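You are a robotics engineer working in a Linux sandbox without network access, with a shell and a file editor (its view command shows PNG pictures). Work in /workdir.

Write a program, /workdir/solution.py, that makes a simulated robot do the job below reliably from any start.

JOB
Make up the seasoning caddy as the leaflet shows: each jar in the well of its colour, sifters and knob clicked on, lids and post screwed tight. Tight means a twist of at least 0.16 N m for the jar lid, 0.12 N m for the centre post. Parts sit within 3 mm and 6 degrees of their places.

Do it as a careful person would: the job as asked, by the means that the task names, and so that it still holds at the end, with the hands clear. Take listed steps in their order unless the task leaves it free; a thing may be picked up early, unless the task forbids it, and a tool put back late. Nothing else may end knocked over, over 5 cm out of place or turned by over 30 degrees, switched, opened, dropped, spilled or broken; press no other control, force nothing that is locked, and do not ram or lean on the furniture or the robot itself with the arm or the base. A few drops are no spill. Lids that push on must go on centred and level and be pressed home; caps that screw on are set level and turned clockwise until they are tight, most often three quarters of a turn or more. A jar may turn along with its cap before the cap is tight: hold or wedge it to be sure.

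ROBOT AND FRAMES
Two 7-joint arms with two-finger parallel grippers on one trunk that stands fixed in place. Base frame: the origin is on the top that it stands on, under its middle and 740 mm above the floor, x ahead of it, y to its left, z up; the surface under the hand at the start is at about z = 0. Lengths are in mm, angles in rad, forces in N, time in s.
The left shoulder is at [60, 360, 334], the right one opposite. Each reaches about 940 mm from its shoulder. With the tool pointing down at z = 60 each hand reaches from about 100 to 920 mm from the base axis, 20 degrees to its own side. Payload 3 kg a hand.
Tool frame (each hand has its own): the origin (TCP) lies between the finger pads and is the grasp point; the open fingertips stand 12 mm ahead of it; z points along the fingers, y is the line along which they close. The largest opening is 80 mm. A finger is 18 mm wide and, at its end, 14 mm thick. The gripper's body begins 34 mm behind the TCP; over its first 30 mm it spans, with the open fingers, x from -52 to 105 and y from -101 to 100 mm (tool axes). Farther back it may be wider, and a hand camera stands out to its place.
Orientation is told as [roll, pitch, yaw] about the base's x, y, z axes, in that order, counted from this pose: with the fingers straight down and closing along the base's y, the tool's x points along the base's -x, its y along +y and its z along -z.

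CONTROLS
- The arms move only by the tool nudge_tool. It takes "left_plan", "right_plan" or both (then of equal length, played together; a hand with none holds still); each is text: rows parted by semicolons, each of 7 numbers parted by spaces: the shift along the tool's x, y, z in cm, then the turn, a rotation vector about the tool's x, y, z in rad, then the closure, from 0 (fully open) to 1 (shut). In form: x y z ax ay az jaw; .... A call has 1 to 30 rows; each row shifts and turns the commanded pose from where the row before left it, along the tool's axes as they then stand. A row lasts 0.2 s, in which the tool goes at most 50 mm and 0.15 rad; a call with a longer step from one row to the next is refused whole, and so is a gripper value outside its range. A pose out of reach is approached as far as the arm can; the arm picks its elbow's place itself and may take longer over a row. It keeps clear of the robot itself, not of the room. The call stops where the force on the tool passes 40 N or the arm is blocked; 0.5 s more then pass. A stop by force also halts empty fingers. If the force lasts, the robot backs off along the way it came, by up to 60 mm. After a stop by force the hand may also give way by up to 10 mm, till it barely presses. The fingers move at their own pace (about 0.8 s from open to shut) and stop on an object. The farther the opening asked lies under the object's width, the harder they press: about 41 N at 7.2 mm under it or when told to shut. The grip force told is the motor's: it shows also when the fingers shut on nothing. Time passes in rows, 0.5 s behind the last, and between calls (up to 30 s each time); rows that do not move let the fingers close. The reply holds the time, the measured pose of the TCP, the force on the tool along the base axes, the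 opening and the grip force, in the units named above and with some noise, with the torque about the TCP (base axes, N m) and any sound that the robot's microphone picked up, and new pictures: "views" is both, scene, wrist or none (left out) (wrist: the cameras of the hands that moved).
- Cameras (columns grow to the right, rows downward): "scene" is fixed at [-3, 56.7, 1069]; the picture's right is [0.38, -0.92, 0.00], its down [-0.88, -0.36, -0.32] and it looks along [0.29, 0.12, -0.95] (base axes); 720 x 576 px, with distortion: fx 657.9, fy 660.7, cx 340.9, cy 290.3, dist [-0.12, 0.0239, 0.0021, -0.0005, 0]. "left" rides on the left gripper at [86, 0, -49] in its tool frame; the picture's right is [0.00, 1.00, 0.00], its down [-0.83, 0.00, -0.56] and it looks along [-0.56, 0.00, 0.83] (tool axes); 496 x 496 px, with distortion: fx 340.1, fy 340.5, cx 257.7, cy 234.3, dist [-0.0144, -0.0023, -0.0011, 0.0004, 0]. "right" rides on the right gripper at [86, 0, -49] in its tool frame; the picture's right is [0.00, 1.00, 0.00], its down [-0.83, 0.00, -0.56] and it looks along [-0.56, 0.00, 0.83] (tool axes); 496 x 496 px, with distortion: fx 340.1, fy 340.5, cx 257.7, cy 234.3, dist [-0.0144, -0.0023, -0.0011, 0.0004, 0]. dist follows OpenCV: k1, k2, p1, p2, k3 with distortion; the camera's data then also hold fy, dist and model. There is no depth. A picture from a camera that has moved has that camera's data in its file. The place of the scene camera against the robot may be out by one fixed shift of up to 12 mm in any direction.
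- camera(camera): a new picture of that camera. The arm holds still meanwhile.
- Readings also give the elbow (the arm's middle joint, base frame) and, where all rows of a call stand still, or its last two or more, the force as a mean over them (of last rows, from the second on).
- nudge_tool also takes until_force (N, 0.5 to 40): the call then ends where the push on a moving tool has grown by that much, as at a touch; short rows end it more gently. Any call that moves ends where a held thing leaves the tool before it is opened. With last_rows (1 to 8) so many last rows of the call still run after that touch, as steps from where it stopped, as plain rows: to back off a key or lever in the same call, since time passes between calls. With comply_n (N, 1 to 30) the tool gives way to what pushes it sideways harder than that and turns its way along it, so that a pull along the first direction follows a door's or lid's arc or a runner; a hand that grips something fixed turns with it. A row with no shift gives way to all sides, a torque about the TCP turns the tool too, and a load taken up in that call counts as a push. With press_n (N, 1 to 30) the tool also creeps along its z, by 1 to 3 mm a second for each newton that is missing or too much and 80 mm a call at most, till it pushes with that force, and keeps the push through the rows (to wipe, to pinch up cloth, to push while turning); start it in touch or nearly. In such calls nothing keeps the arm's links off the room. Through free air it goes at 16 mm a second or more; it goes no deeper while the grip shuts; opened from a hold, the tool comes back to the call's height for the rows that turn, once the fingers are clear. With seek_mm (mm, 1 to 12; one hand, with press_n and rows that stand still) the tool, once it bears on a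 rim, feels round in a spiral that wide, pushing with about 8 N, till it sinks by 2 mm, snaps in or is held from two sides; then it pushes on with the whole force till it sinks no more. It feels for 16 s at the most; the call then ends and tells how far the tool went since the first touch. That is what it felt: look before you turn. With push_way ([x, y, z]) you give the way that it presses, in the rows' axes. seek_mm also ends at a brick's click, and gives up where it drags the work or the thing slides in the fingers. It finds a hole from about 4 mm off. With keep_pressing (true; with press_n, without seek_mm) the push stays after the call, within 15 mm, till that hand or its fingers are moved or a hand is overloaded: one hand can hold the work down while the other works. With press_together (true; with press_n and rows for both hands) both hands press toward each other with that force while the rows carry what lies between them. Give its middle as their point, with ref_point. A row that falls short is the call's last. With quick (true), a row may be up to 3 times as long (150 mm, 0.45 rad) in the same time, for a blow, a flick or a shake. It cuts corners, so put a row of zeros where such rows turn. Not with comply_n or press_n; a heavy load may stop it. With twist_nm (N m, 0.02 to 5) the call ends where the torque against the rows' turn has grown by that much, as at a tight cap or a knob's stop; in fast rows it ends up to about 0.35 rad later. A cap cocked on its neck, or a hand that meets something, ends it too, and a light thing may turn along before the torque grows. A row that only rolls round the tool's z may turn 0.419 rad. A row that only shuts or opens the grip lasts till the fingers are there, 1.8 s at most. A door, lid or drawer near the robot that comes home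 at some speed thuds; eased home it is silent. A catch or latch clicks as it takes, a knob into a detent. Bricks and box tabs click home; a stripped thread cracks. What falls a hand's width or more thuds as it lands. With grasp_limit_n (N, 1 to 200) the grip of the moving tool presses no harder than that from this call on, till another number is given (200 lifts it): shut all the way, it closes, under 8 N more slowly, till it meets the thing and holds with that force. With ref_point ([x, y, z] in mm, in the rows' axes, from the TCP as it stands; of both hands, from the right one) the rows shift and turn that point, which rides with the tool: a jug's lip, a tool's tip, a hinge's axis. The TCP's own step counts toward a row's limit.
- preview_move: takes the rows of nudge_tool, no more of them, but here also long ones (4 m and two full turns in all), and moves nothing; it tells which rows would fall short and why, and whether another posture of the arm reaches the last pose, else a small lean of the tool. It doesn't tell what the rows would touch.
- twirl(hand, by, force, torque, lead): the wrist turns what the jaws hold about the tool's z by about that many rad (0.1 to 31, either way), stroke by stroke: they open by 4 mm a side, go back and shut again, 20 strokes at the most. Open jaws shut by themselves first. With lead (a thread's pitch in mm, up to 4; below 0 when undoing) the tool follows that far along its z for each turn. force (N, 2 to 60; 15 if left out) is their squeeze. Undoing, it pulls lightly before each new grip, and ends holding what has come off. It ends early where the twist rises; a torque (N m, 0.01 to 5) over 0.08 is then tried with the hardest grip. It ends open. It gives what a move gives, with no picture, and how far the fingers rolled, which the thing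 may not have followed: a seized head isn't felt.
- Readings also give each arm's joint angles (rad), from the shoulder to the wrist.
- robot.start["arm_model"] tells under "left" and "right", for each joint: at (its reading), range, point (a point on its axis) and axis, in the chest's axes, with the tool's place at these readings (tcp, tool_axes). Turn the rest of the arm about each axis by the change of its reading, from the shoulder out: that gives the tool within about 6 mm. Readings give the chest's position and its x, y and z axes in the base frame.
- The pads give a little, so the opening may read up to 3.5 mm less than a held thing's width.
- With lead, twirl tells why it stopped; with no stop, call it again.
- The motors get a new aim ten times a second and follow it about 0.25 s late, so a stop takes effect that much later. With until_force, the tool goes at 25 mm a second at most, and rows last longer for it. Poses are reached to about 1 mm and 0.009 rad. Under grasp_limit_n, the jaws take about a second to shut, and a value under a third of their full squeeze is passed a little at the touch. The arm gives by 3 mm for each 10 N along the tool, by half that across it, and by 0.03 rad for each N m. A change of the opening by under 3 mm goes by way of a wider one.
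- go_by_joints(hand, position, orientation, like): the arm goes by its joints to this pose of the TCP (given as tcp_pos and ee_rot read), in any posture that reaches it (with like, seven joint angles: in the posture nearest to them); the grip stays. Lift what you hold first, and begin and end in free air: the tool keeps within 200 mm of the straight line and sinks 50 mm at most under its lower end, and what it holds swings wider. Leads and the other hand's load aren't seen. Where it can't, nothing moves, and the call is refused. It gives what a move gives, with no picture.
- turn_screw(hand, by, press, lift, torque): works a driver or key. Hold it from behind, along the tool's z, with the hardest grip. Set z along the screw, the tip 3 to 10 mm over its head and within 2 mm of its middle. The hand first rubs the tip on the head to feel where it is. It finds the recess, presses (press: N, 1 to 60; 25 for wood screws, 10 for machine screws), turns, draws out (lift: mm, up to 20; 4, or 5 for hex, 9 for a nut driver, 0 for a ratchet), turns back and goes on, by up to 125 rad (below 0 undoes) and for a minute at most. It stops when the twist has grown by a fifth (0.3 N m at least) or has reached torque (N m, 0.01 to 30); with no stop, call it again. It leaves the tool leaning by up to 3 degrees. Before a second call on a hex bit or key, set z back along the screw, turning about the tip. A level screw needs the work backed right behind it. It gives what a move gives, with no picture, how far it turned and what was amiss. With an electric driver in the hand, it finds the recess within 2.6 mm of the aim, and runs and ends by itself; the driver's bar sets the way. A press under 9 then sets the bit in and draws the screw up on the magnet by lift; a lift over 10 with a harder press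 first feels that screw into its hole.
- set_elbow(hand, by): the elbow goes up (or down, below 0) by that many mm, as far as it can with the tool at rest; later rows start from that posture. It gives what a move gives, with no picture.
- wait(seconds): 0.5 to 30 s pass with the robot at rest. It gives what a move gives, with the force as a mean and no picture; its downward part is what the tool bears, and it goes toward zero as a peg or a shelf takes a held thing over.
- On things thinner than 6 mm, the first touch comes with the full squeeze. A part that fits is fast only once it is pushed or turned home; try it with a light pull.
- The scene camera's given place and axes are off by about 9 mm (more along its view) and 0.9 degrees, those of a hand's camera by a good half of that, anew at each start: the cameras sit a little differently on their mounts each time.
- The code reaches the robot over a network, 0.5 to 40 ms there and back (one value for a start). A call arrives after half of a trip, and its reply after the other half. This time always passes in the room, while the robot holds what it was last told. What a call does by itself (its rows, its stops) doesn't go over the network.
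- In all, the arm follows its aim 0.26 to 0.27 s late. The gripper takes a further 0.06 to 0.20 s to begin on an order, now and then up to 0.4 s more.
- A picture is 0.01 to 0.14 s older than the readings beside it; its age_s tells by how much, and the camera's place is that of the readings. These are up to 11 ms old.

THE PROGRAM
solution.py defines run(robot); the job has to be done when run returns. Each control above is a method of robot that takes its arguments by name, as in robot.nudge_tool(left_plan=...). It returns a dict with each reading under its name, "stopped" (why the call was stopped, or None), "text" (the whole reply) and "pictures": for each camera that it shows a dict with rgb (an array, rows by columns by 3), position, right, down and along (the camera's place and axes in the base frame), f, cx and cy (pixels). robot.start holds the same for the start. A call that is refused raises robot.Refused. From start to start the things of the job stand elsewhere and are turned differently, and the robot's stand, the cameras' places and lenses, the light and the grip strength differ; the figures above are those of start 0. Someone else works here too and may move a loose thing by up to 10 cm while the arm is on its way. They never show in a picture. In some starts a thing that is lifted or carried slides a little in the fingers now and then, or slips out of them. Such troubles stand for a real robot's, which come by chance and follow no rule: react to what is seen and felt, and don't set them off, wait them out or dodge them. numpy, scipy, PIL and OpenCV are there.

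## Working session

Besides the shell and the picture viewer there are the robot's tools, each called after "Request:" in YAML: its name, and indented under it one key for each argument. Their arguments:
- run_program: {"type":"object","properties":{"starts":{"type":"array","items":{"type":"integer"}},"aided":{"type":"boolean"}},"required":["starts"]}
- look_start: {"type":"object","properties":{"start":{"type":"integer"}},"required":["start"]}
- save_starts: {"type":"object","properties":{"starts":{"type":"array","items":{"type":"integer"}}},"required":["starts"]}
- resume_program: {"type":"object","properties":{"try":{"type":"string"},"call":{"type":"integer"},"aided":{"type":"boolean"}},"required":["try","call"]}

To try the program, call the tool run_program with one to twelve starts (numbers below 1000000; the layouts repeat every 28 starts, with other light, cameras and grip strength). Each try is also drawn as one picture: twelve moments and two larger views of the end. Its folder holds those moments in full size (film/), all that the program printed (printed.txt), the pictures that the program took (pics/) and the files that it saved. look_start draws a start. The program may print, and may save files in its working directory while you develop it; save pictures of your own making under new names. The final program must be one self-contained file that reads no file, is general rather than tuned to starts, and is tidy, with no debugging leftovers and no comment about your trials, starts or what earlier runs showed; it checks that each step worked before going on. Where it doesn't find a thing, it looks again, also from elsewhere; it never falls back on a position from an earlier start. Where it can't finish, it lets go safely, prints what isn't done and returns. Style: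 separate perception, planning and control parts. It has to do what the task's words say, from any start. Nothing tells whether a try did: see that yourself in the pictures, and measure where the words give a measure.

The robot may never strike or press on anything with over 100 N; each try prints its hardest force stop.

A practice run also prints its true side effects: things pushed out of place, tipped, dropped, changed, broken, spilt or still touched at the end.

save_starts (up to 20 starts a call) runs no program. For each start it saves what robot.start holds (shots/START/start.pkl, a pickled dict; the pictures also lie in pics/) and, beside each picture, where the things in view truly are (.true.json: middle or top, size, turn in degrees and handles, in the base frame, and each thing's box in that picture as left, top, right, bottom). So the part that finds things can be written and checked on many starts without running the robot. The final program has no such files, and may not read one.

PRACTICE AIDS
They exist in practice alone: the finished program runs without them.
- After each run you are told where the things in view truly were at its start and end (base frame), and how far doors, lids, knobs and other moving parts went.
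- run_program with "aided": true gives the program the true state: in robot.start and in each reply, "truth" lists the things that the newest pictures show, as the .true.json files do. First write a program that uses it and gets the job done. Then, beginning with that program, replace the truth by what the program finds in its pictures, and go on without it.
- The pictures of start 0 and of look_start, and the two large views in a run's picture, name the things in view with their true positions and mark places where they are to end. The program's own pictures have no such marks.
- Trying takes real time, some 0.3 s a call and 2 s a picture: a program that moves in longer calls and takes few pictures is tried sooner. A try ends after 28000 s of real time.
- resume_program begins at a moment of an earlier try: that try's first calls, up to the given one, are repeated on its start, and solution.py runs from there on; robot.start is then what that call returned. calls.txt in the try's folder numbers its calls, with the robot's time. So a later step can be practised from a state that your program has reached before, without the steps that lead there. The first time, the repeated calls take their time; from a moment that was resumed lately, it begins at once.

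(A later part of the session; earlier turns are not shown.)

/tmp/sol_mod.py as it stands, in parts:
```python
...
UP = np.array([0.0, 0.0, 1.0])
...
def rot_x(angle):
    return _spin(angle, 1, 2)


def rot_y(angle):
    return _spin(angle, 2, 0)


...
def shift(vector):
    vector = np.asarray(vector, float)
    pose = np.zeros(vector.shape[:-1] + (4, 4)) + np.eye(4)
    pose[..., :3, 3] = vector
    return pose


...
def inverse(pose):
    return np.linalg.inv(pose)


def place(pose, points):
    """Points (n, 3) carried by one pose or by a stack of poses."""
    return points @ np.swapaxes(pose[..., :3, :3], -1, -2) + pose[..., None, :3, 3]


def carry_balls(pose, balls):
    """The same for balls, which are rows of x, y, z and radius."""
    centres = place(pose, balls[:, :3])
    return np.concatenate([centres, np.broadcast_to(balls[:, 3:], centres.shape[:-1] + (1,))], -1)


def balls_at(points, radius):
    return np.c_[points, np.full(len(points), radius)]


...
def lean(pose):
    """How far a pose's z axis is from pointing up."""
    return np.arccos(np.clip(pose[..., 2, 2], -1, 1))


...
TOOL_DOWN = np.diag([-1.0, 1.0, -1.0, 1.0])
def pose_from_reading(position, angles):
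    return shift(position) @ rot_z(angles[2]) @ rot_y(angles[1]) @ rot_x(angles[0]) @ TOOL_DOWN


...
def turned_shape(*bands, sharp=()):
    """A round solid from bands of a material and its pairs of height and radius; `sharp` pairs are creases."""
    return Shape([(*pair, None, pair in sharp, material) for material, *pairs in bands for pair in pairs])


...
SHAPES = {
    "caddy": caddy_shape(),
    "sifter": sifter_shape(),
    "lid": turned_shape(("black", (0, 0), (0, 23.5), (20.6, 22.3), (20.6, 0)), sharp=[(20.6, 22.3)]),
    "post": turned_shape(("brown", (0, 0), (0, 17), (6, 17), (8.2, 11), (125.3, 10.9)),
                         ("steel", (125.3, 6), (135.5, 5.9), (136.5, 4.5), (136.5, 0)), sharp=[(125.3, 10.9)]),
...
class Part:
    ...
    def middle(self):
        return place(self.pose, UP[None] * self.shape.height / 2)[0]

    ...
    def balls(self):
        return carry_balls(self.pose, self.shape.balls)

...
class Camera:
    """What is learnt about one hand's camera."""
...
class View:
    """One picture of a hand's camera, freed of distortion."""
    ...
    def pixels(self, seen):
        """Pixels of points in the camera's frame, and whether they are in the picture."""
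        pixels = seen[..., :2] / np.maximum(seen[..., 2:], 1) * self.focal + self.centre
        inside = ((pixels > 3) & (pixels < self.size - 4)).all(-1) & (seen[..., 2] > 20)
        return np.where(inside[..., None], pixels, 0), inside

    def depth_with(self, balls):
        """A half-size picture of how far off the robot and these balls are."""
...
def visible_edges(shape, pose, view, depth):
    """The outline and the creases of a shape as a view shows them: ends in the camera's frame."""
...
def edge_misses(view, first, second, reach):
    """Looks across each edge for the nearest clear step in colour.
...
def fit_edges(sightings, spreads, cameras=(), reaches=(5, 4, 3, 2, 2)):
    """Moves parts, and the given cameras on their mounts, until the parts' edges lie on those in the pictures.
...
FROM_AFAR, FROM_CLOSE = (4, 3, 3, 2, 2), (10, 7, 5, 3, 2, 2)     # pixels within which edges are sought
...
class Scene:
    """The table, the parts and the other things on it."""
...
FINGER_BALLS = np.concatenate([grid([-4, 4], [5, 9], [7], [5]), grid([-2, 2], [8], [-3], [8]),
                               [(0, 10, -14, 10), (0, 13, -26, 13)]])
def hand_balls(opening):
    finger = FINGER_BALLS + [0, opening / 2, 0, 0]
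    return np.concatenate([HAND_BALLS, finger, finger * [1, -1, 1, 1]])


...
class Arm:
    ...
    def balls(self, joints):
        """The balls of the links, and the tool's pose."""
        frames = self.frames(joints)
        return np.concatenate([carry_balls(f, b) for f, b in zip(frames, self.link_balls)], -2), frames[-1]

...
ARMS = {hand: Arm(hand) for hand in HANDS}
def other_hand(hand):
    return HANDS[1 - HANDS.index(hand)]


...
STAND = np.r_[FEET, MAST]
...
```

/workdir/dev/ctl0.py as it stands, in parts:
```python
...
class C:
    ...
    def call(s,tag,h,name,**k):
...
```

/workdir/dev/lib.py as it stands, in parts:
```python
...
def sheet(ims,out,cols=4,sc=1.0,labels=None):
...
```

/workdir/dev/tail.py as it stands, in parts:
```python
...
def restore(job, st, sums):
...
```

View /tmp/a.jpg

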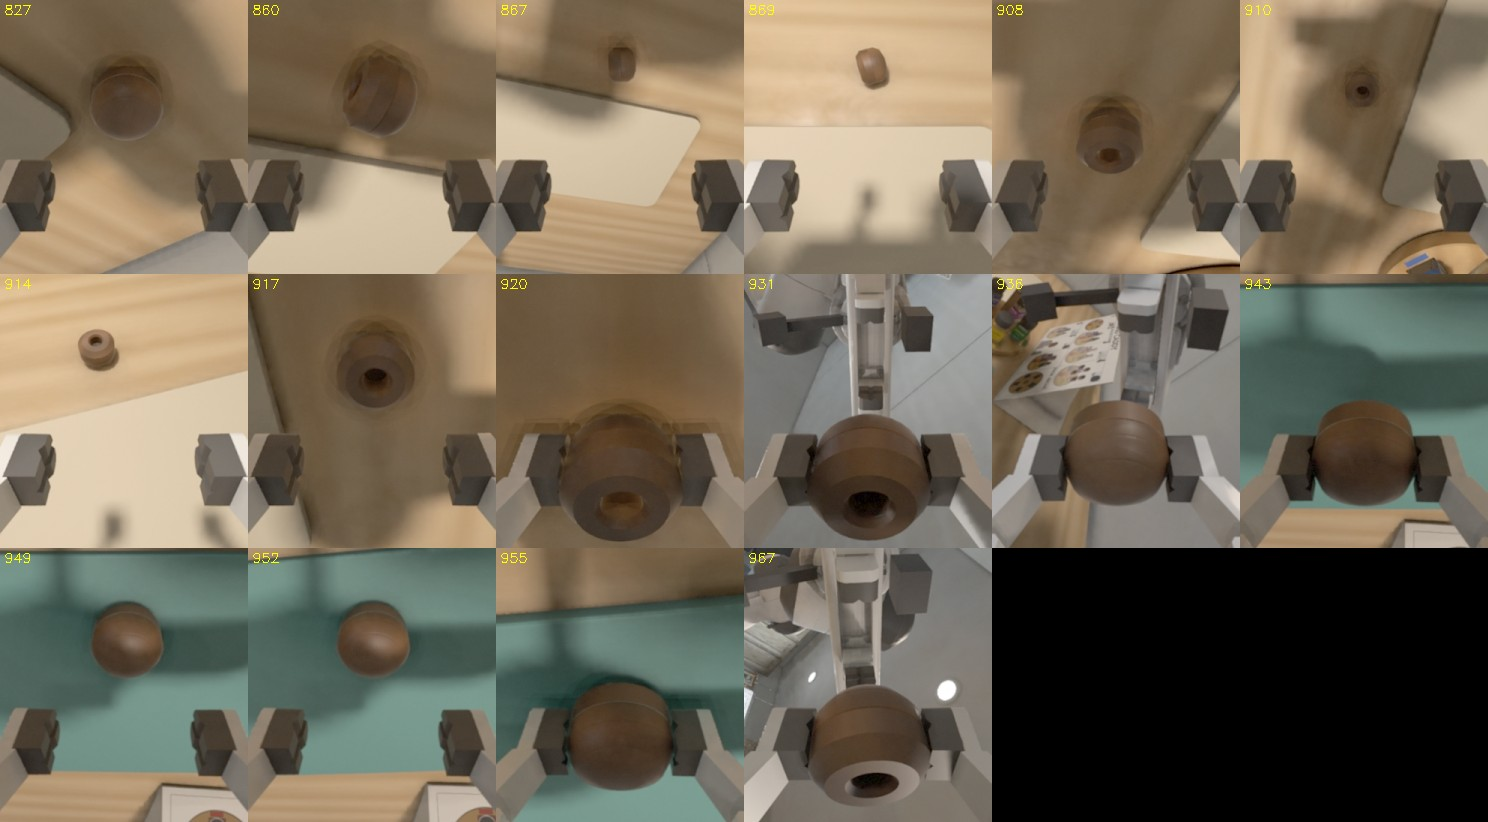

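```bash
cd /workdir; cat src/s2a_view.py src/s2b_colour.py; python - <<'EOF'
from dev.rec import *
r=rec('022_start1')
print([t for t in r['rec'][848][2].get('truth',[]) if 'knob' in t['name']], list(r['rec'][848][2]['pictures']['left'].keys()))
EOF
```

```text
# ======================================================================================================
# Perception: pictures
# ======================================================================================================

def given_pose(picture):
    pose = shift(picture["position"])
    axes = np.stack([picture[axis] for axis in ("right", "down", "along")], 1)
    pose[:3, :3] = Rotation.from_matrix(axes).as_matrix()
    return pose


@dataclass(eq=False)
class Camera:
    """What is learnt about one hand's camera."""
    mount: np.ndarray                                               # its given pose in the tool frame
    error: np.ndarray = field(default_factory=lambda: np.zeros(6))  # how it really sits, as a twist
    cast: np.ndarray = None                                         # the table's hue as it shows it


class View:
    """One picture of a hand's camera, freed of distortion."""

    def __init__(self, picture, camera):
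        self.camera, self.given = camera, given_pose(picture)
        self.focal = np.array([picture["f"], picture.get("fy", picture["f"])])
        self.centre = np.array([picture["cx"], picture["cy"]])
        matrix = np.diag([*self.focal, 1])
        matrix[:2, 2] = self.centre
        self.size = np.array(picture["rgb"].shape[1::-1])
        maps = cv2.initUndistortRectifyMap(matrix, np.array(picture.get("dist", np.zeros(5)), float), None, matrix,
                                           self.size.tolist(), cv2.CV_32FC1)
        self.rgb = cv2.remap(np.ascontiguousarray(picture["rgb"], np.uint8), *maps, cv2.INTER_CUBIC,
                             borderMode=cv2.BORDER_REPLICATE)
        self.fixed_depth = np.full(self.size[::-1] // 2 + 1, np.inf, np.float32)

    @property
    def pose(self):
        return self.given @ twist(self.camera.error)

    def pixels(self, seen):
        """Pixels of points in the camera's frame, and whether they are in the picture."""
        pixels = seen[..., :2] / np.maximum(seen[..., 2:], 1) * self.focal + self.centre
        inside = ((pixels > 3) & (pixels < self.size - 4)).all(-1) & (seen[..., 2] > 20)
        return np.where(inside[..., None], pixels, 0), inside

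    def depth_with(self, balls):
        """A half-size picture of how far off the robot and these balls are."""
        centres = place(inverse(self.pose), balls[:, :3])
        depth = np.full_like(self.fixed_depth, np.inf)
        for index in np.argsort(-centres[:, 2]):
            (x, y, z), radius = centres[index], balls[index, 3]
            if z > radius + 5 and max(abs(x), abs(y)) < z + 2 * radius:
                centre = (np.array([x, y]) / z * self.focal + self.centre) / 2
                size = self.focal[0] / 2 * radius / np.sqrt(z * z - radius * radius)
                stretch = length(centres[index]) / np.sqrt(z * z - radius * radius)
                cv2.ellipse(depth, (centre, (2 * size * stretch, 2 * size), np.degrees(np.arctan2(y, x))), z, -1)
        return np.minimum(depth, self.fixed_depth)

    def shows(self, seen, depth):
        """Pixels of points in the camera's frame, and whether nothing in the depth picture hides them."""
        pixels, inside = self.pixels(seen)
        column, row = np.moveaxis((pixels / 2 + 0.5).astype(int), -1, 0)
        return pixels, inside & (seen[..., 2] < depth[row, column])

    def rays(self, pixels):
        return unit(np.c_[(pixels - self.centre) / self.focal, np.ones(len(pixels))])


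# ======================================================================================================
# Perception: exact poses from edges, and how the cameras sit
# ======================================================================================================

CAMERA_SPREAD = np.array([5, 5, 5, 0.008, 0.008, 0.008])


def visible_edges(shape, pose, view, depth):
    """The outline and the creases of a shape as a view shows them: ends in the camera's frame."""
    to_camera = inverse(view.pose) @ pose
    eye = inverse(to_camera)[:3, 3]
    middles = shape.edges[:, :2].mean(1)
    rays = unit(eye - middles)
    facing = np.einsum("nki,ni->nk", shape.edges[:, 2:], rays)
    index = np.flatnonzero((facing.prod(1) < 0) | shape.sharp & (facing.max(1) > 0.15))
    towards_eye = middles[index, None] + rays[index, None] * np.geomspace(2, 140, 16)[:, None]
    index = index[~shape.contains(towards_eye, 0.3).any(1)]
    index = index[view.shows(place(to_camera, middles[index]), depth)[1]]
    return place(to_camera, shape.edges[index, 0]), place(to_camera, shape.edges[index, 1])


def edge_misses(view, first, second, reach):
    """Looks across each edge for the nearest clear step in colour.

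    Returns the edges' middles, how each one's pixel offset grows with a shift of it, the offsets, weights.
    """
    middles = (first + second) / 2
    pixels = view.pixels(middles)[0]
    along = (second[:, :2] / second[:, 2:] - first[:, :2] / first[:, 2:]) * view.focal
    weights = np.minimum(length(along) / 5, 1)
    along = unit(along)
    across = along[:, ::-1] * [1, -1]
    offsets = np.arange(-reach - 1.5, reach + 1.6, 0.5)
    spots = pixels[:, None] + offsets[:, None] * across[:, None]
    profile = sum(cv2.remap(view.rgb, (spots + side * along[:, None]).astype(np.float32), None, cv2.INTER_LINEAR,
                            borderMode=cv2.BORDER_REPLICATE).astype(np.float32) for side in (-1.2, 0, 1.2)) / 3
    profile = ndimage.gaussian_filter1d(profile, 1.0, axis=1)
    steps = (profile[:, 2:] - profile[:, :-2]) / (profile.mean((1, 2), keepdims=True) + 12)
    strength = length(steps) + 1.5 * length(steps - steps.mean(2, keepdims=True))
    before, here, after = strength[:, :-2], strength[:, 1:-1], strength[:, 2:]
    offsets = offsets[2:-2]
    merit = np.sqrt(here) * ((here >= before) & (here >= after)) * np.exp(-(offsets / (reach + 0.5)) ** 2)
    best = np.arange(len(merit)), merit.argmax(1)
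    before, here, after = before[best], here[best], after[best]
    misses = offsets[best[1]] + 0.25 * (after - before) / np.maximum(2 * here - before - after, 1e-6)
    clarity = np.clip((here - 0.03) / 0.12, 0, 1) * (merit[best] > 0)
    slope = across * view.focal / middles[:, 2:]
    slope = np.c_[slope, -(slope * middles[:, :2]).sum(1) / middles[:, 2]]
    return middles, slope, np.where(clarity > 0, misses, reach), weights, clarity


def fit_edges(sightings, spreads, cameras=(), reaches=(5, 4, 3, 2, 2)):
    """Moves parts, and the given cameras on their mounts, until the parts' edges lie on those in the pictures.

    `sightings` maps each part to pairs of a view and its depth picture.  `spreads` maps each part to a
    6 x 6 matrix whose columns are the shifts and turns (base axes, about its middle) that it may well make.
    Returns for each part the share of its edges that was found.
    """
    parts, cameras = list(sightings), list(cameras)
    moved = np.r_[np.zeros(6 * len(parts)), *[camera.error / CAMERA_SPREAD for camera in cameras]]
    for reach in reaches:
        normal, pull, support = np.eye(len(moved)), -moved, {}
        for index, part in enumerate(parts):
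            found = total = 1e-6
            for view, depth in sightings[part]:
                first, second = visible_edges(part.shape, part.pose, view, depth)
                if not len(first):
                    continue
                middles, slope, misses, weights, clarity = edge_misses(view, first, second, reach)
                found += weights @ ((abs(misses) < 1.2) & (clarity > 0))
                total += weights.sum()
                pose, rows = view.pose, np.zeros((len(misses), len(moved)))
                outer = slope @ pose[:3, :3].T
                lever = place(pose, middles) - part.middle
                rows[:, 6 * index:6 * index + 6] = np.c_[outer, np.cross(lever, outer)] @ spreads[part]
                if view.camera in cameras:
                    start = 6 * (len(parts) + cameras.index(view.camera))
                    rows[:, start:start + 6] = -np.c_[slope, np.cross(middles, slope)] * CAMERA_SPREAD
                weights = weights * clarity / (1 + (misses / (0.3 * reach)) ** 2)
                normal += rows.T @ (rows * weights[:, None])
                pull += rows.T @ (weights * misses)
            support[part] = found / total
        step = np.linalg.solve(normal, pull)
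        moved += step
        for part, change in zip(parts, step.reshape(-1, 6)):
            part.pose = about(part.middle, twist(spreads[part] @ change)) @ part.pose
        for camera, change in zip(cameras, step.reshape(-1, 6)[len(parts):]):
            camera.error = camera.error + change * CAMERA_SPREAD
    return support


def matched_rays(views):
    """Rows of two views' indices and the rays along which both see the same speck of texture."""
    sift, matcher, features, rows = cv2.SIFT_create(500, contrastThreshold=0.02), cv2.BFMatcher(), [], []
    for view in views:
        grey = cv2.cvtColor(view.rgb, cv2.COLOR_RGB2GRAY)
        clear = cv2.resize(np.uint8(view.fixed_depth > 200), grey.shape[::-1])
        keys, descriptors = sift.detectAndCompute(np.uint8(np.clip(75 * np.log(grey / 8 + 0.75), 0, 255)), clear)
        features.append((view.rays(np.array([key.pt for key in keys]).reshape(-1, 2) - 0.25), descriptors))
    for i, j in zip(*np.triu_indices(len(views), 1)):
        apart = length(views[i].given[:3, 3] - views[j].given[:3, 3])
        if 30 < apart < 600 and min(len(features[i][0]), len(features[j][0])) > 1:
            for best, second in matcher.knnMatch(features[i][1], features[j][1], k=2):
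                if best.distance < 0.75 * second.distance:
                    rows.append([i, j, *features[i][0][best.queryIdx], *features[j][0][best.trainIdx]])
    return np.array(rows).reshape(-1, 8)


def align_cameras(views, cameras):
    """A first measure of how the cameras sit: rays to the same speck must meet."""
    rows = matched_rays(views)
    given = np.array([view.given for view in views])
    owner = [cameras.index(view.camera) for view in views]

    def meet(errors):
        poses = given @ twist(errors.reshape(-1, 6) * CAMERA_SPREAD)[owner]
        first, second = poses[rows[:, 0].astype(int)], poses[rows[:, 1].astype(int)]
        one = np.einsum("nij,nj->ni", first[:, :3, :3], rows[:, 2:5])
        other = np.einsum("nij,nj->ni", second[:, :3, :3], rows[:, 5:])
        base, normal = second[:, :3, 3] - first[:, :3, 3], np.cross(one, other)
        ranges = np.array([(np.cross(base, ray) * normal).sum(1) for ray in (other, one)])
        ranges /= (normal ** 2).sum(1) + 1e-9
        return views[0].focal[0] * (base * unit(normal)).sum(1) / np.maximum(np.hypot(*ranges), 1), ranges

    errors = np.zeros(6 * len(cameras))
    misses, ranges = meet(errors)
    rows = rows[(abs(misses) < 15) & ((ranges > 80) & (ranges < 900)).all(0)]
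    for scale in (4, 1.5, 0.5, 0.3):
        errors = least_squares(lambda x: np.r_[meet(x)[0], 0.3 * x], errors, loss="cauchy", f_scale=scale).x
    for camera, error in zip(cameras, errors.reshape(-1, 6)):
        camera.error = error * CAMERA_SPREAD


# ======================================================================================================
# Perception: colours
# ======================================================================================================

# Hue (degrees) and saturation in the plane of log(R/G), log(B/G); their scatter along and across; the log
# of the brightness against the surroundings, and its scatter.
MATERIALS = {
    "wood": (-57, 0.42, 0.06, 0.018, 0.0, 0.16), "beige": (-62, 0.22, 0.035, 0.014, 0.0, 0.16),
    "teal": (-170, 0.42, 0.05, 0.035, 0.0, 0.16), "paper": (-58, 0.08, 0.045, 0.02, 0.1, 0.35),
    "white": (-61, 0.08, 0.045, 0.03, 0.55, 0.25), "black": (-49, 0.1, 0.09, 0.07, -0.8, 0.4),
    "brown": (-47, 0.52, 0.11, 0.035, -0.75, 0.32), "glass": (-59, 0.16, 0.07, 0.03, 0.05, 0.4),
    "steel": (-49, 0.14, 0.14, 0.03, -0.3, 0.5), "hole": (-47, 0.45, 0.25, 0.08, -1.5, 0.45),
    "shade": (-61, 0.12, 0.1, 0.08, -0.2, 0.6),
    "red": (-13, 0.95, 0.3, 0.11, -0.4, 0.4), "red spice": (-20, 0.75, 0.3, 0.09, -0.4, 0.4),
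    "yellow": (-78, 1.3, 0.45, 0.08, -0.1, 0.3), "yellow spice": (-64, 0.95, 0.35, 0.09, -0.2, 0.3),
    "green": (-124, 0.73, 0.25, 0.14, -0.4, 0.4), "green spice": (-90, 0.45, 0.15, 0.08, -0.4, 0.4),
    "purple": (46, 0.58, 0.22, 0.11, -0.45, 0.35), "purple spice": (-66, 0.34, 0.08, 0.035, -0.05, 0.4),
    "blue": (113, 0.45, 0.19, 0.08, -0.4, 0.35), "blue spice": (-50, 0.18, 0.08, 0.045, -0.7, 0.4),
}
FLOORS = ("wood", "beige", "teal")


def tint(material):
    hue, saturation = MATERIALS[material][:2]
    return saturation * np.array([np.cos(np.radians(hue)), np.sin(np.radians(hue))])


def chroma(rgb):
    logs = np.log(cv2.GaussianBlur(rgb.astype(np.float32), (0, 0), 0.7) + 4)
    return logs[..., ::2] - logs[..., 1:2]


def colour_cast(views):
    """How far a camera's colours are off, going by the table's wood."""
    hues = np.concatenate([chroma(view.rgb)[::6, ::6].reshape(-1, 2) for view in views]) - tint("wood")
    cast = np.zeros(2)
    for reach in (0.14, 0.1, 0.08, 0.06, 0.06):
        cast = np.r_[hues[length(hues - cast) < reach], [cast]].mean(0)
    return cast


@lru_cache(maxsize=40)
def colour_features(view):
    """Chroma, and brightness against the surroundings, for every second pixel."""
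    pose = view.pose
    distance = np.clip(pose[2, 3] / max(-pose[2, 2], 0.3), 160, 600)
    grey = cv2.GaussianBlur(view.rgb, (0, 0), 0.7)[::2, ::2].mean(2)
    around = cv2.medianBlur(np.uint8(grey), 2 * int(28 * view.focal[0] / distance) + 1)
    hues = chroma(view.rgb)[::2, ::2] - view.camera.cast
    return np.dstack([hues, np.log((grey + 4) / (around + 4.0))]).astype(np.float32)


def likelihood(features, material, use_brightness=True):
    _, saturation, along, across, brightness, scatter = MATERIALS[material]
    axis = unit(tint(material)).astype(np.float32)
    squares = ((features[..., :2] @ axis - saturation) / along) ** 2 + (
        features[..., 1::-1] @ (axis * np.float32([1, -1])) / across) ** 2
    if use_brightness:
        squares = squares + ((features[..., 2] - brightness) / scatter) ** 2
    return (1 + squares / 6) ** -4.5 / (16 * along * across * (scatter if use_brightness else 0.4))


@lru_cache(maxsize=40)
def background(view):
    return sum(likelihood(colour_features(view), floor) for floor in FLOORS) / 3 + 0.05


@lru_cache(maxsize=400)
def evidence(view, material):
    """From -1 to 1: whether each pixel shows this material rather than a floor or anything else."""
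    odds = likelihood(colour_features(view), material) / background(view)
    return np.float16(np.clip(np.log(odds + 1e-6) / 2.5, -1, 1))


@lru_cache(maxsize=40)
def floor_shares(view):
    """For each pixel the chance that it shows wood, beige or teal, whatever the shade."""
    chances = np.dstack([likelihood(colour_features(view), name, False) for name in (*FLOORS, "paper")])
    return np.float16(chances[..., :3] / (chances.sum(2, keepdims=True) + 0.3))


def sample(view, depth, seen, image):
    """A half-size image's values at points in the camera's frame, and which of the points are in sight."""
    pixels, shown = view.shows(seen, depth)
    column, row = np.moveaxis((pixels / 2 + 0.5).astype(int), -1, 0)
    return image[row, column], shown


def colour_score(shape, poses, sights):
    """For each pose: the visible area (mm2, over all views) weighed by its evidence, and that area itself."""
    score, area = np.zeros((2, len(poses)))
    for view, depth in sights:
        to_camera = np.float32(inverse(view.pose) @ poses)
        seen = place(to_camera, np.float32(shape.points))
        facing = -np.einsum("pni,pni->pn", np.float32(shape.areas) @ to_camera[:, :3, :3].swapaxes(1, 2), unit(seen))
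        for material in set(shape.materials):
            chosen = shape.materials == material
            values, shown = sample(view, depth, seen[:, chosen], evidence(view, material))
            weights = np.maximum(facing[:, chosen], 0) * shown
            score += (weights * values).sum(1)
            area += weights.sum(1)
    return score, area


def climb(score, poses, spread, rng, settle=None, rounds=6, keep=5, brood=14):
    """The best pose found by varying the best ones again and again; `spread` is in base axes."""
    values = score(poses)
    for scale in 0.65 ** np.arange(rounds):
        best = np.argsort(-values)[:keep]
        parents = np.repeat(poses[best], brood, 0)
        centres = shift(parents[:, :3, 3])
        young = centres @ twist(rng.normal(size=(len(parents), 6)) * spread * scale) @ inverse(centres) @ parents
        young = settle(young) if settle else young
        poses, values = np.concatenate([poses[best], young]), np.r_[values[best], score(young)]
    return poses[values.argmax()], values.max()
[{'name': 'carrying knob', 'centre': [137.0, 798.0, 15.0], 'size': [38.0, 38.0, 29.0], 'yaw': 71.0, 'tilt': 180, 'foot_top_z': [0.0, 29.0]}] ['position', 'right', 'down', 'along', 'f', 'cx', 'cy', 'fy', 'dist', 'model', 'age_s']
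```

```bash
cd /workdir; export OMP_NUM_THREADS=1 OPENBLAS_NUM_THREADS=1; cat > dev/pv.py <<'EOF'
# views of a real run, by my call number
from dev.rec import *
class Run:
    def __init__(s,folder):
        s.r=rec(folder);s.folder=folder
        files=sorted([f for f in glob.glob(f'/workdir/runs/{folder}/pics/*.png') if not os.path.basename(f).startswith('000')],key=lambda f:int(os.path.basename(f).split('_')[0]))
        calls=[i+1 for i,(c,k,rep) in enumerate(s.r['rec']) if c=='camera' and rep]
        assert len(files)==len(calls),(len(files),len(calls))
        s.file=dict(zip(calls,files));s.call={int(os.path.basename(f).split('_')[0]):c for c,f in s.file.items()}
        s.cams={h:Camera(*v) for h,v in s.r['check'][-1]['cams'].items()}
    def state(s,n):return next((rep for c,k,rep in s.r['rec'][:n][::-1] if rep and 'left_tcp_pos' in rep),s.r['start'])
    def hand(s,n):return s.r['rec'][n-1][1]['camera']
    def tool(s,n,h=None):
        h=h or s.hand(n);st=s.state(n);return pose_from_reading(st[h+'_tcp_pos'],st[h+'_ee_rot'])
    def truth(s,n,name):return [t for t in s.r['rec'][n-1][2].get('truth',[]) if NAME.get(t['name'])==name]
    def scene(s,n):
        st=[c for c in s.r['check'] if c['call']<=n][-1];sc=Scene(np.zeros((1,4)),np.random.default_rng(0))
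        class J:scene=sc;cameras={}
        restore(J,st,s.r['sums']);return sc
    def view(s,n):
        h=s.hand(n);p=dict(s.r['rec'][n-1][2]['pictures'][h]);p['rgb']=cv2.imread(s.file[n])[...,::-1]
        v=View(p,s.cams[h]);st=s.state(n);o=other_hand(h)
        B=lambda h:np.concatenate([ARMS[h].balls(np.array(st[h+'_joint angles']))[0],carry_balls(s.tool(n,h),hand_balls(st[h+'_opening']))])
        v.fixed_depth=v.depth_with(np.concatenate([B(h)[-2*len(FINGER_BALLS):]+[0,0,0,2],B(o),balls_at(STAND[::3],10)]))
        return v
def overlay(v,parts,half=90,sc=2,gamma=0.55,depth=None,cols=((0,255,0),(255,0,0),(0,255,255))):
    c=np.int32(v.pixels(place(inverse(v.pose),parts[0].middle[None]))[0][0])
    im=cv2.getRectSubPix(np.uint8(255*(v.rgb/255.)**gamma),(2*half,2*half),(float(c[0])-.5,float(c[1])-.5));im=cv2.resize(im,None,fx=sc,fy=sc,interpolation=cv2.INTER_CUBIC)
    for p,col in zip(parts,cols):
        a,b=visible_edges(p.shape,p.pose,v,v.fixed_depth if depth is None else depth)
        if len(a):
            for u in (v.pixels((a+b)/2)[0]-c+half+.5)*sc-.5:cv2.circle(im,tuple(np.int32(u*16).tolist()),12,col,-1,cv2.LINE_AA,4)
    return im
EOF
cat > /tmp/a.py <<'EOF'
from dev.pv import *
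R=Run('022_start1');ims=[]
for k in (931,967,920,936,943,955,917,949):
    n=R.call[k];v=R.view(n);T=R.tool(n);t=R.truth(n,'knob')[0]
    flip=k in(931,967,920,917)
    Rm=T@TOOL_DOWN if k not in(917,949) else np.eye(4);Rm=Rm.copy();Rm[:3,3]=0
    if k in (931,920):Rm=Rm@rot_y(.2 if 0 else 0)
    p=Part('knob',shift(t['centre'])@Rm@rot_x(np.pi*flip)@shift(-UP*14.5))
    s=fit_edges({p:[(v,v.fixed_depth)]},{p:np.diag([1,1,1,.1,.1,.1])},reaches=FROM_CLOSE)[p]
    print(k,n,round(s,2),p.middle-t['centre'],np.degrees(lean(p.pose)).round(),t['tilt'])
    ims.append(overlay(v,[p],110 if k not in(917,949) else 55,1.7 if k not in(917,949) else 3.4))
sheet(ims,'/tmp/a.jpg',4)
EOF
python /tmp/a.py
```

```text
931 872 0.65 [-2.54  1.99 -2.28] 98.0 90
967 907 0.43 [ 1.51  1.04 -2.07] 83.0 89
920 861 0.61 [ 0.1  -1.8   1.69] 169.0 178
936 877 0.8 [-0.51 -2.18  0.62] 91.0 90
943 884 0.73 [-1.51 -0.39  0.31] 2.0 0
955 895 0.79 [-1.34  0.41 -0.61] 2.0 0
917 858 0.65 [ 0.07 -0.46 -2.03] 179.0 180
949 890 0.66 [-2.53  0.4   0.8 ] 5.0 0
```

View /tmp/a.jpg

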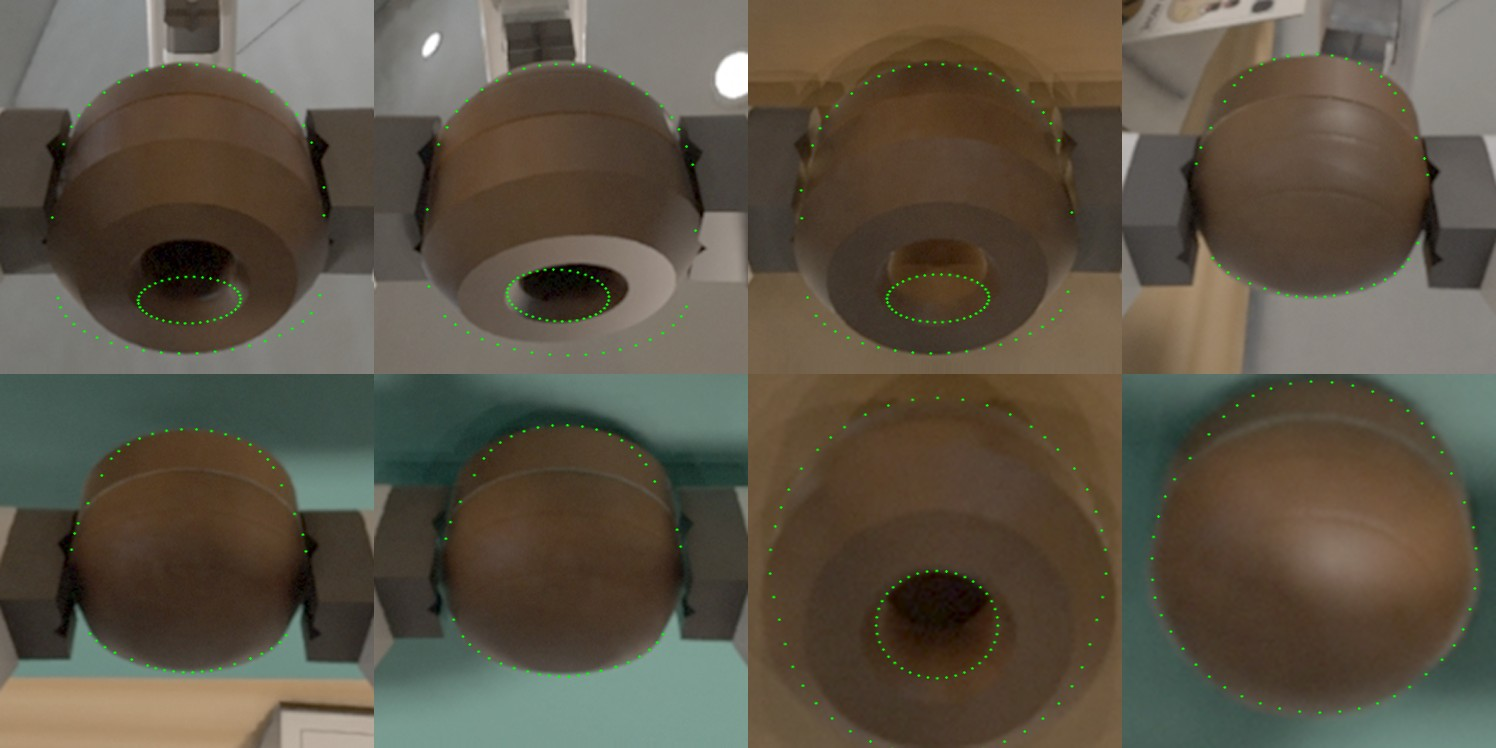

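```bash
cd /workdir; export OMP_NUM_THREADS=1 OPENBLAS_NUM_THREADS=1; cat > /tmp/a.py <<'EOF'
from dev.pv import *
R=Run('022_start1');ims=[];D=[]
def mk(x):
    a,b,c,d=(0,x[0]),(0,x[1]),(x[2],x[3]),(x[4],x[5])
    return turned_shape(("hole",(0,0)),("brown",a,b,c,d,(20,x[6]),(24,x[7]),(27,x[8]),(28.6,x[9]),(29,0)),sharp=[a,b,c,d])
x=np.array([6.8,12.8,6.5,18.8,15.5,19,18.2,15.5,10.5,5.]);SHAPES['knob']=mk(x)
for k in (931,967,920,936,943,955,917,949,908,914,827,993,998):
    n=R.call[k];v=R.view(n);T=R.tool(n);t=R.truth(n,'knob')[0]
    flip=k in(931,967,920,917,908,914)
    Rm=T@TOOL_DOWN if k not in(917,949,908,914,827,920,993,998) else np.eye(4);Rm=Rm.copy();Rm[:3,3]=0
    best=[]
    for a in (0,.2,-.2) if k in(931,967) else(0,):
        p=Part('knob',shift(t['centre'])@Rm@rot_y(a)@rot_x(np.pi*flip)@shift(-UP*14.5))
        best.append((fit_edges({p:[(v,v.fixed_depth)]},{p:np.diag([.3,.3,.3,.05,.05,.05])},reaches=FROM_CLOSE)[p],p))
    D.append((k,v,t,max(best,key=lambda b:b[0])[1]))
def res(x,reach):
    S=mk(x);out=0
    for k,v,t,p in D:
        a,b=visible_edges(S,p.pose,v,v.fixed_depth);_,_,m,w,c=edge_misses(v,a,b,reach)
        out+=(w*c)@np.exp(-(m/(0.4*reach))**2)/w.sum()
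    return out
for it,reach in enumerate((8,6,5,4,3,3,3)):
    for i in range(len(x)):
        c=[x+np.eye(len(x))[i]*d*reach/8 for d in(-1,-.5,-.2,0,.2,.5,1)];x=c[np.argmax([res(y,reach) for y in c])]
    SHAPES['knob']=mk(x)
    S=[fit_edges({p:[(v,v.fixed_depth)]},{p:np.diag([.1,.1,.1,.03,.03,.03])},reaches=(reach,3,2))[p] for k,v,t,p in D]
    print(x,np.round(S,2))
for k,v,t,p in D:
    print(k,p.middle-t['centre'],np.degrees(lean(p.pose)).round(),t['tilt'],end=' | ')
    if len(ims)<8:ims.append(overlay(v,[p],110 if k not in(917,949) else 55,1.7 if k not in(917,949) else 3.4))
sheet(ims,'/tmp/a.jpg',4)
EOF
python /tmp/a.py
```

```text
[ 7.3 13.3  6.  19.  15.3 19.5 19.2 15.5 10.5  4. ] [0.79 0.59 0.62 0.59 0.55 0.82 0.72 0.53 0.7  0.9  0.87 0.54 0.49]
[ 7.45 13.45  6.   19.   15.68 19.35 19.05 15.5  10.5   4.  ] [0.76 0.6  0.77 0.6  0.63 0.86 0.84 0.58 0.73 0.91 0.9  0.5  0.47]
[ 7.58 13.58  5.69 19.   15.68 19.35 19.18 15.62  9.88  4.12] [0.75 0.62 0.82 0.76 0.77 0.8  0.89 0.52 0.77 0.91 0.9  0.48 0.54]
[ 7.58 13.58  5.44 19.   15.68 19.35 19.18 15.62  9.62  4.22] [0.7  0.68 0.83 0.75 0.78 0.83 0.88 0.61 0.79 0.92 0.95 0.48 0.43]
[ 7.65 13.65  5.44 19.   15.68 19.43 19.1  15.62  9.44  4.15] [0.71 0.7  0.83 0.79 0.78 0.74 0.87 0.61 0.81 0.91 0.87 0.54 0.48]
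[ 7.73 13.65  5.25 19.   15.6  19.24 19.03 15.62  9.51  4.22] [0.82 0.7  0.84 0.78 0.66 0.75 0.89 0.64 0.87 0.9  0.9  0.48 0.5 ]
[ 7.73 13.72  5.17 18.93 15.53 19.24 19.03 15.55  9.44  3.85] [0.88 0.7  0.84 0.8  0.67 0.8  0.9  0.59 0.84 0.9  0.9  0.52 0.44]
931 [-0.53 -0.29 -0.19] 89.0 90 | 967 [-0.31 -0.   -0.71] 93.0 89 | 920 [ 0.47 -0.25  0.41] 178.0 178 | 936 [ 0.06 -0.53  0.45] 85.0 90 | 943 [-0.43 -0.35 -0.47] 2.0 0 | 955 [-0.31  0.03 -0.6 ] 6.0 0 | 917 [ 0.07 -0.06  0.15] 179.0 180 | 949 [-0.33  0.37 -0.42] 9.0 0 | 908 [-0.13  0.26 -0.23] 179.0 180 | 914 [ 0.1   0.25 -0.04] 178.0 180 | 827 [-0.17 -0.63 -0.25] 6.0 0 | 993 [ 0.04  0.25 -0.19] 5.0 90 | 998 [-0.11  0.69  0.72] 8.0 90 | 
```

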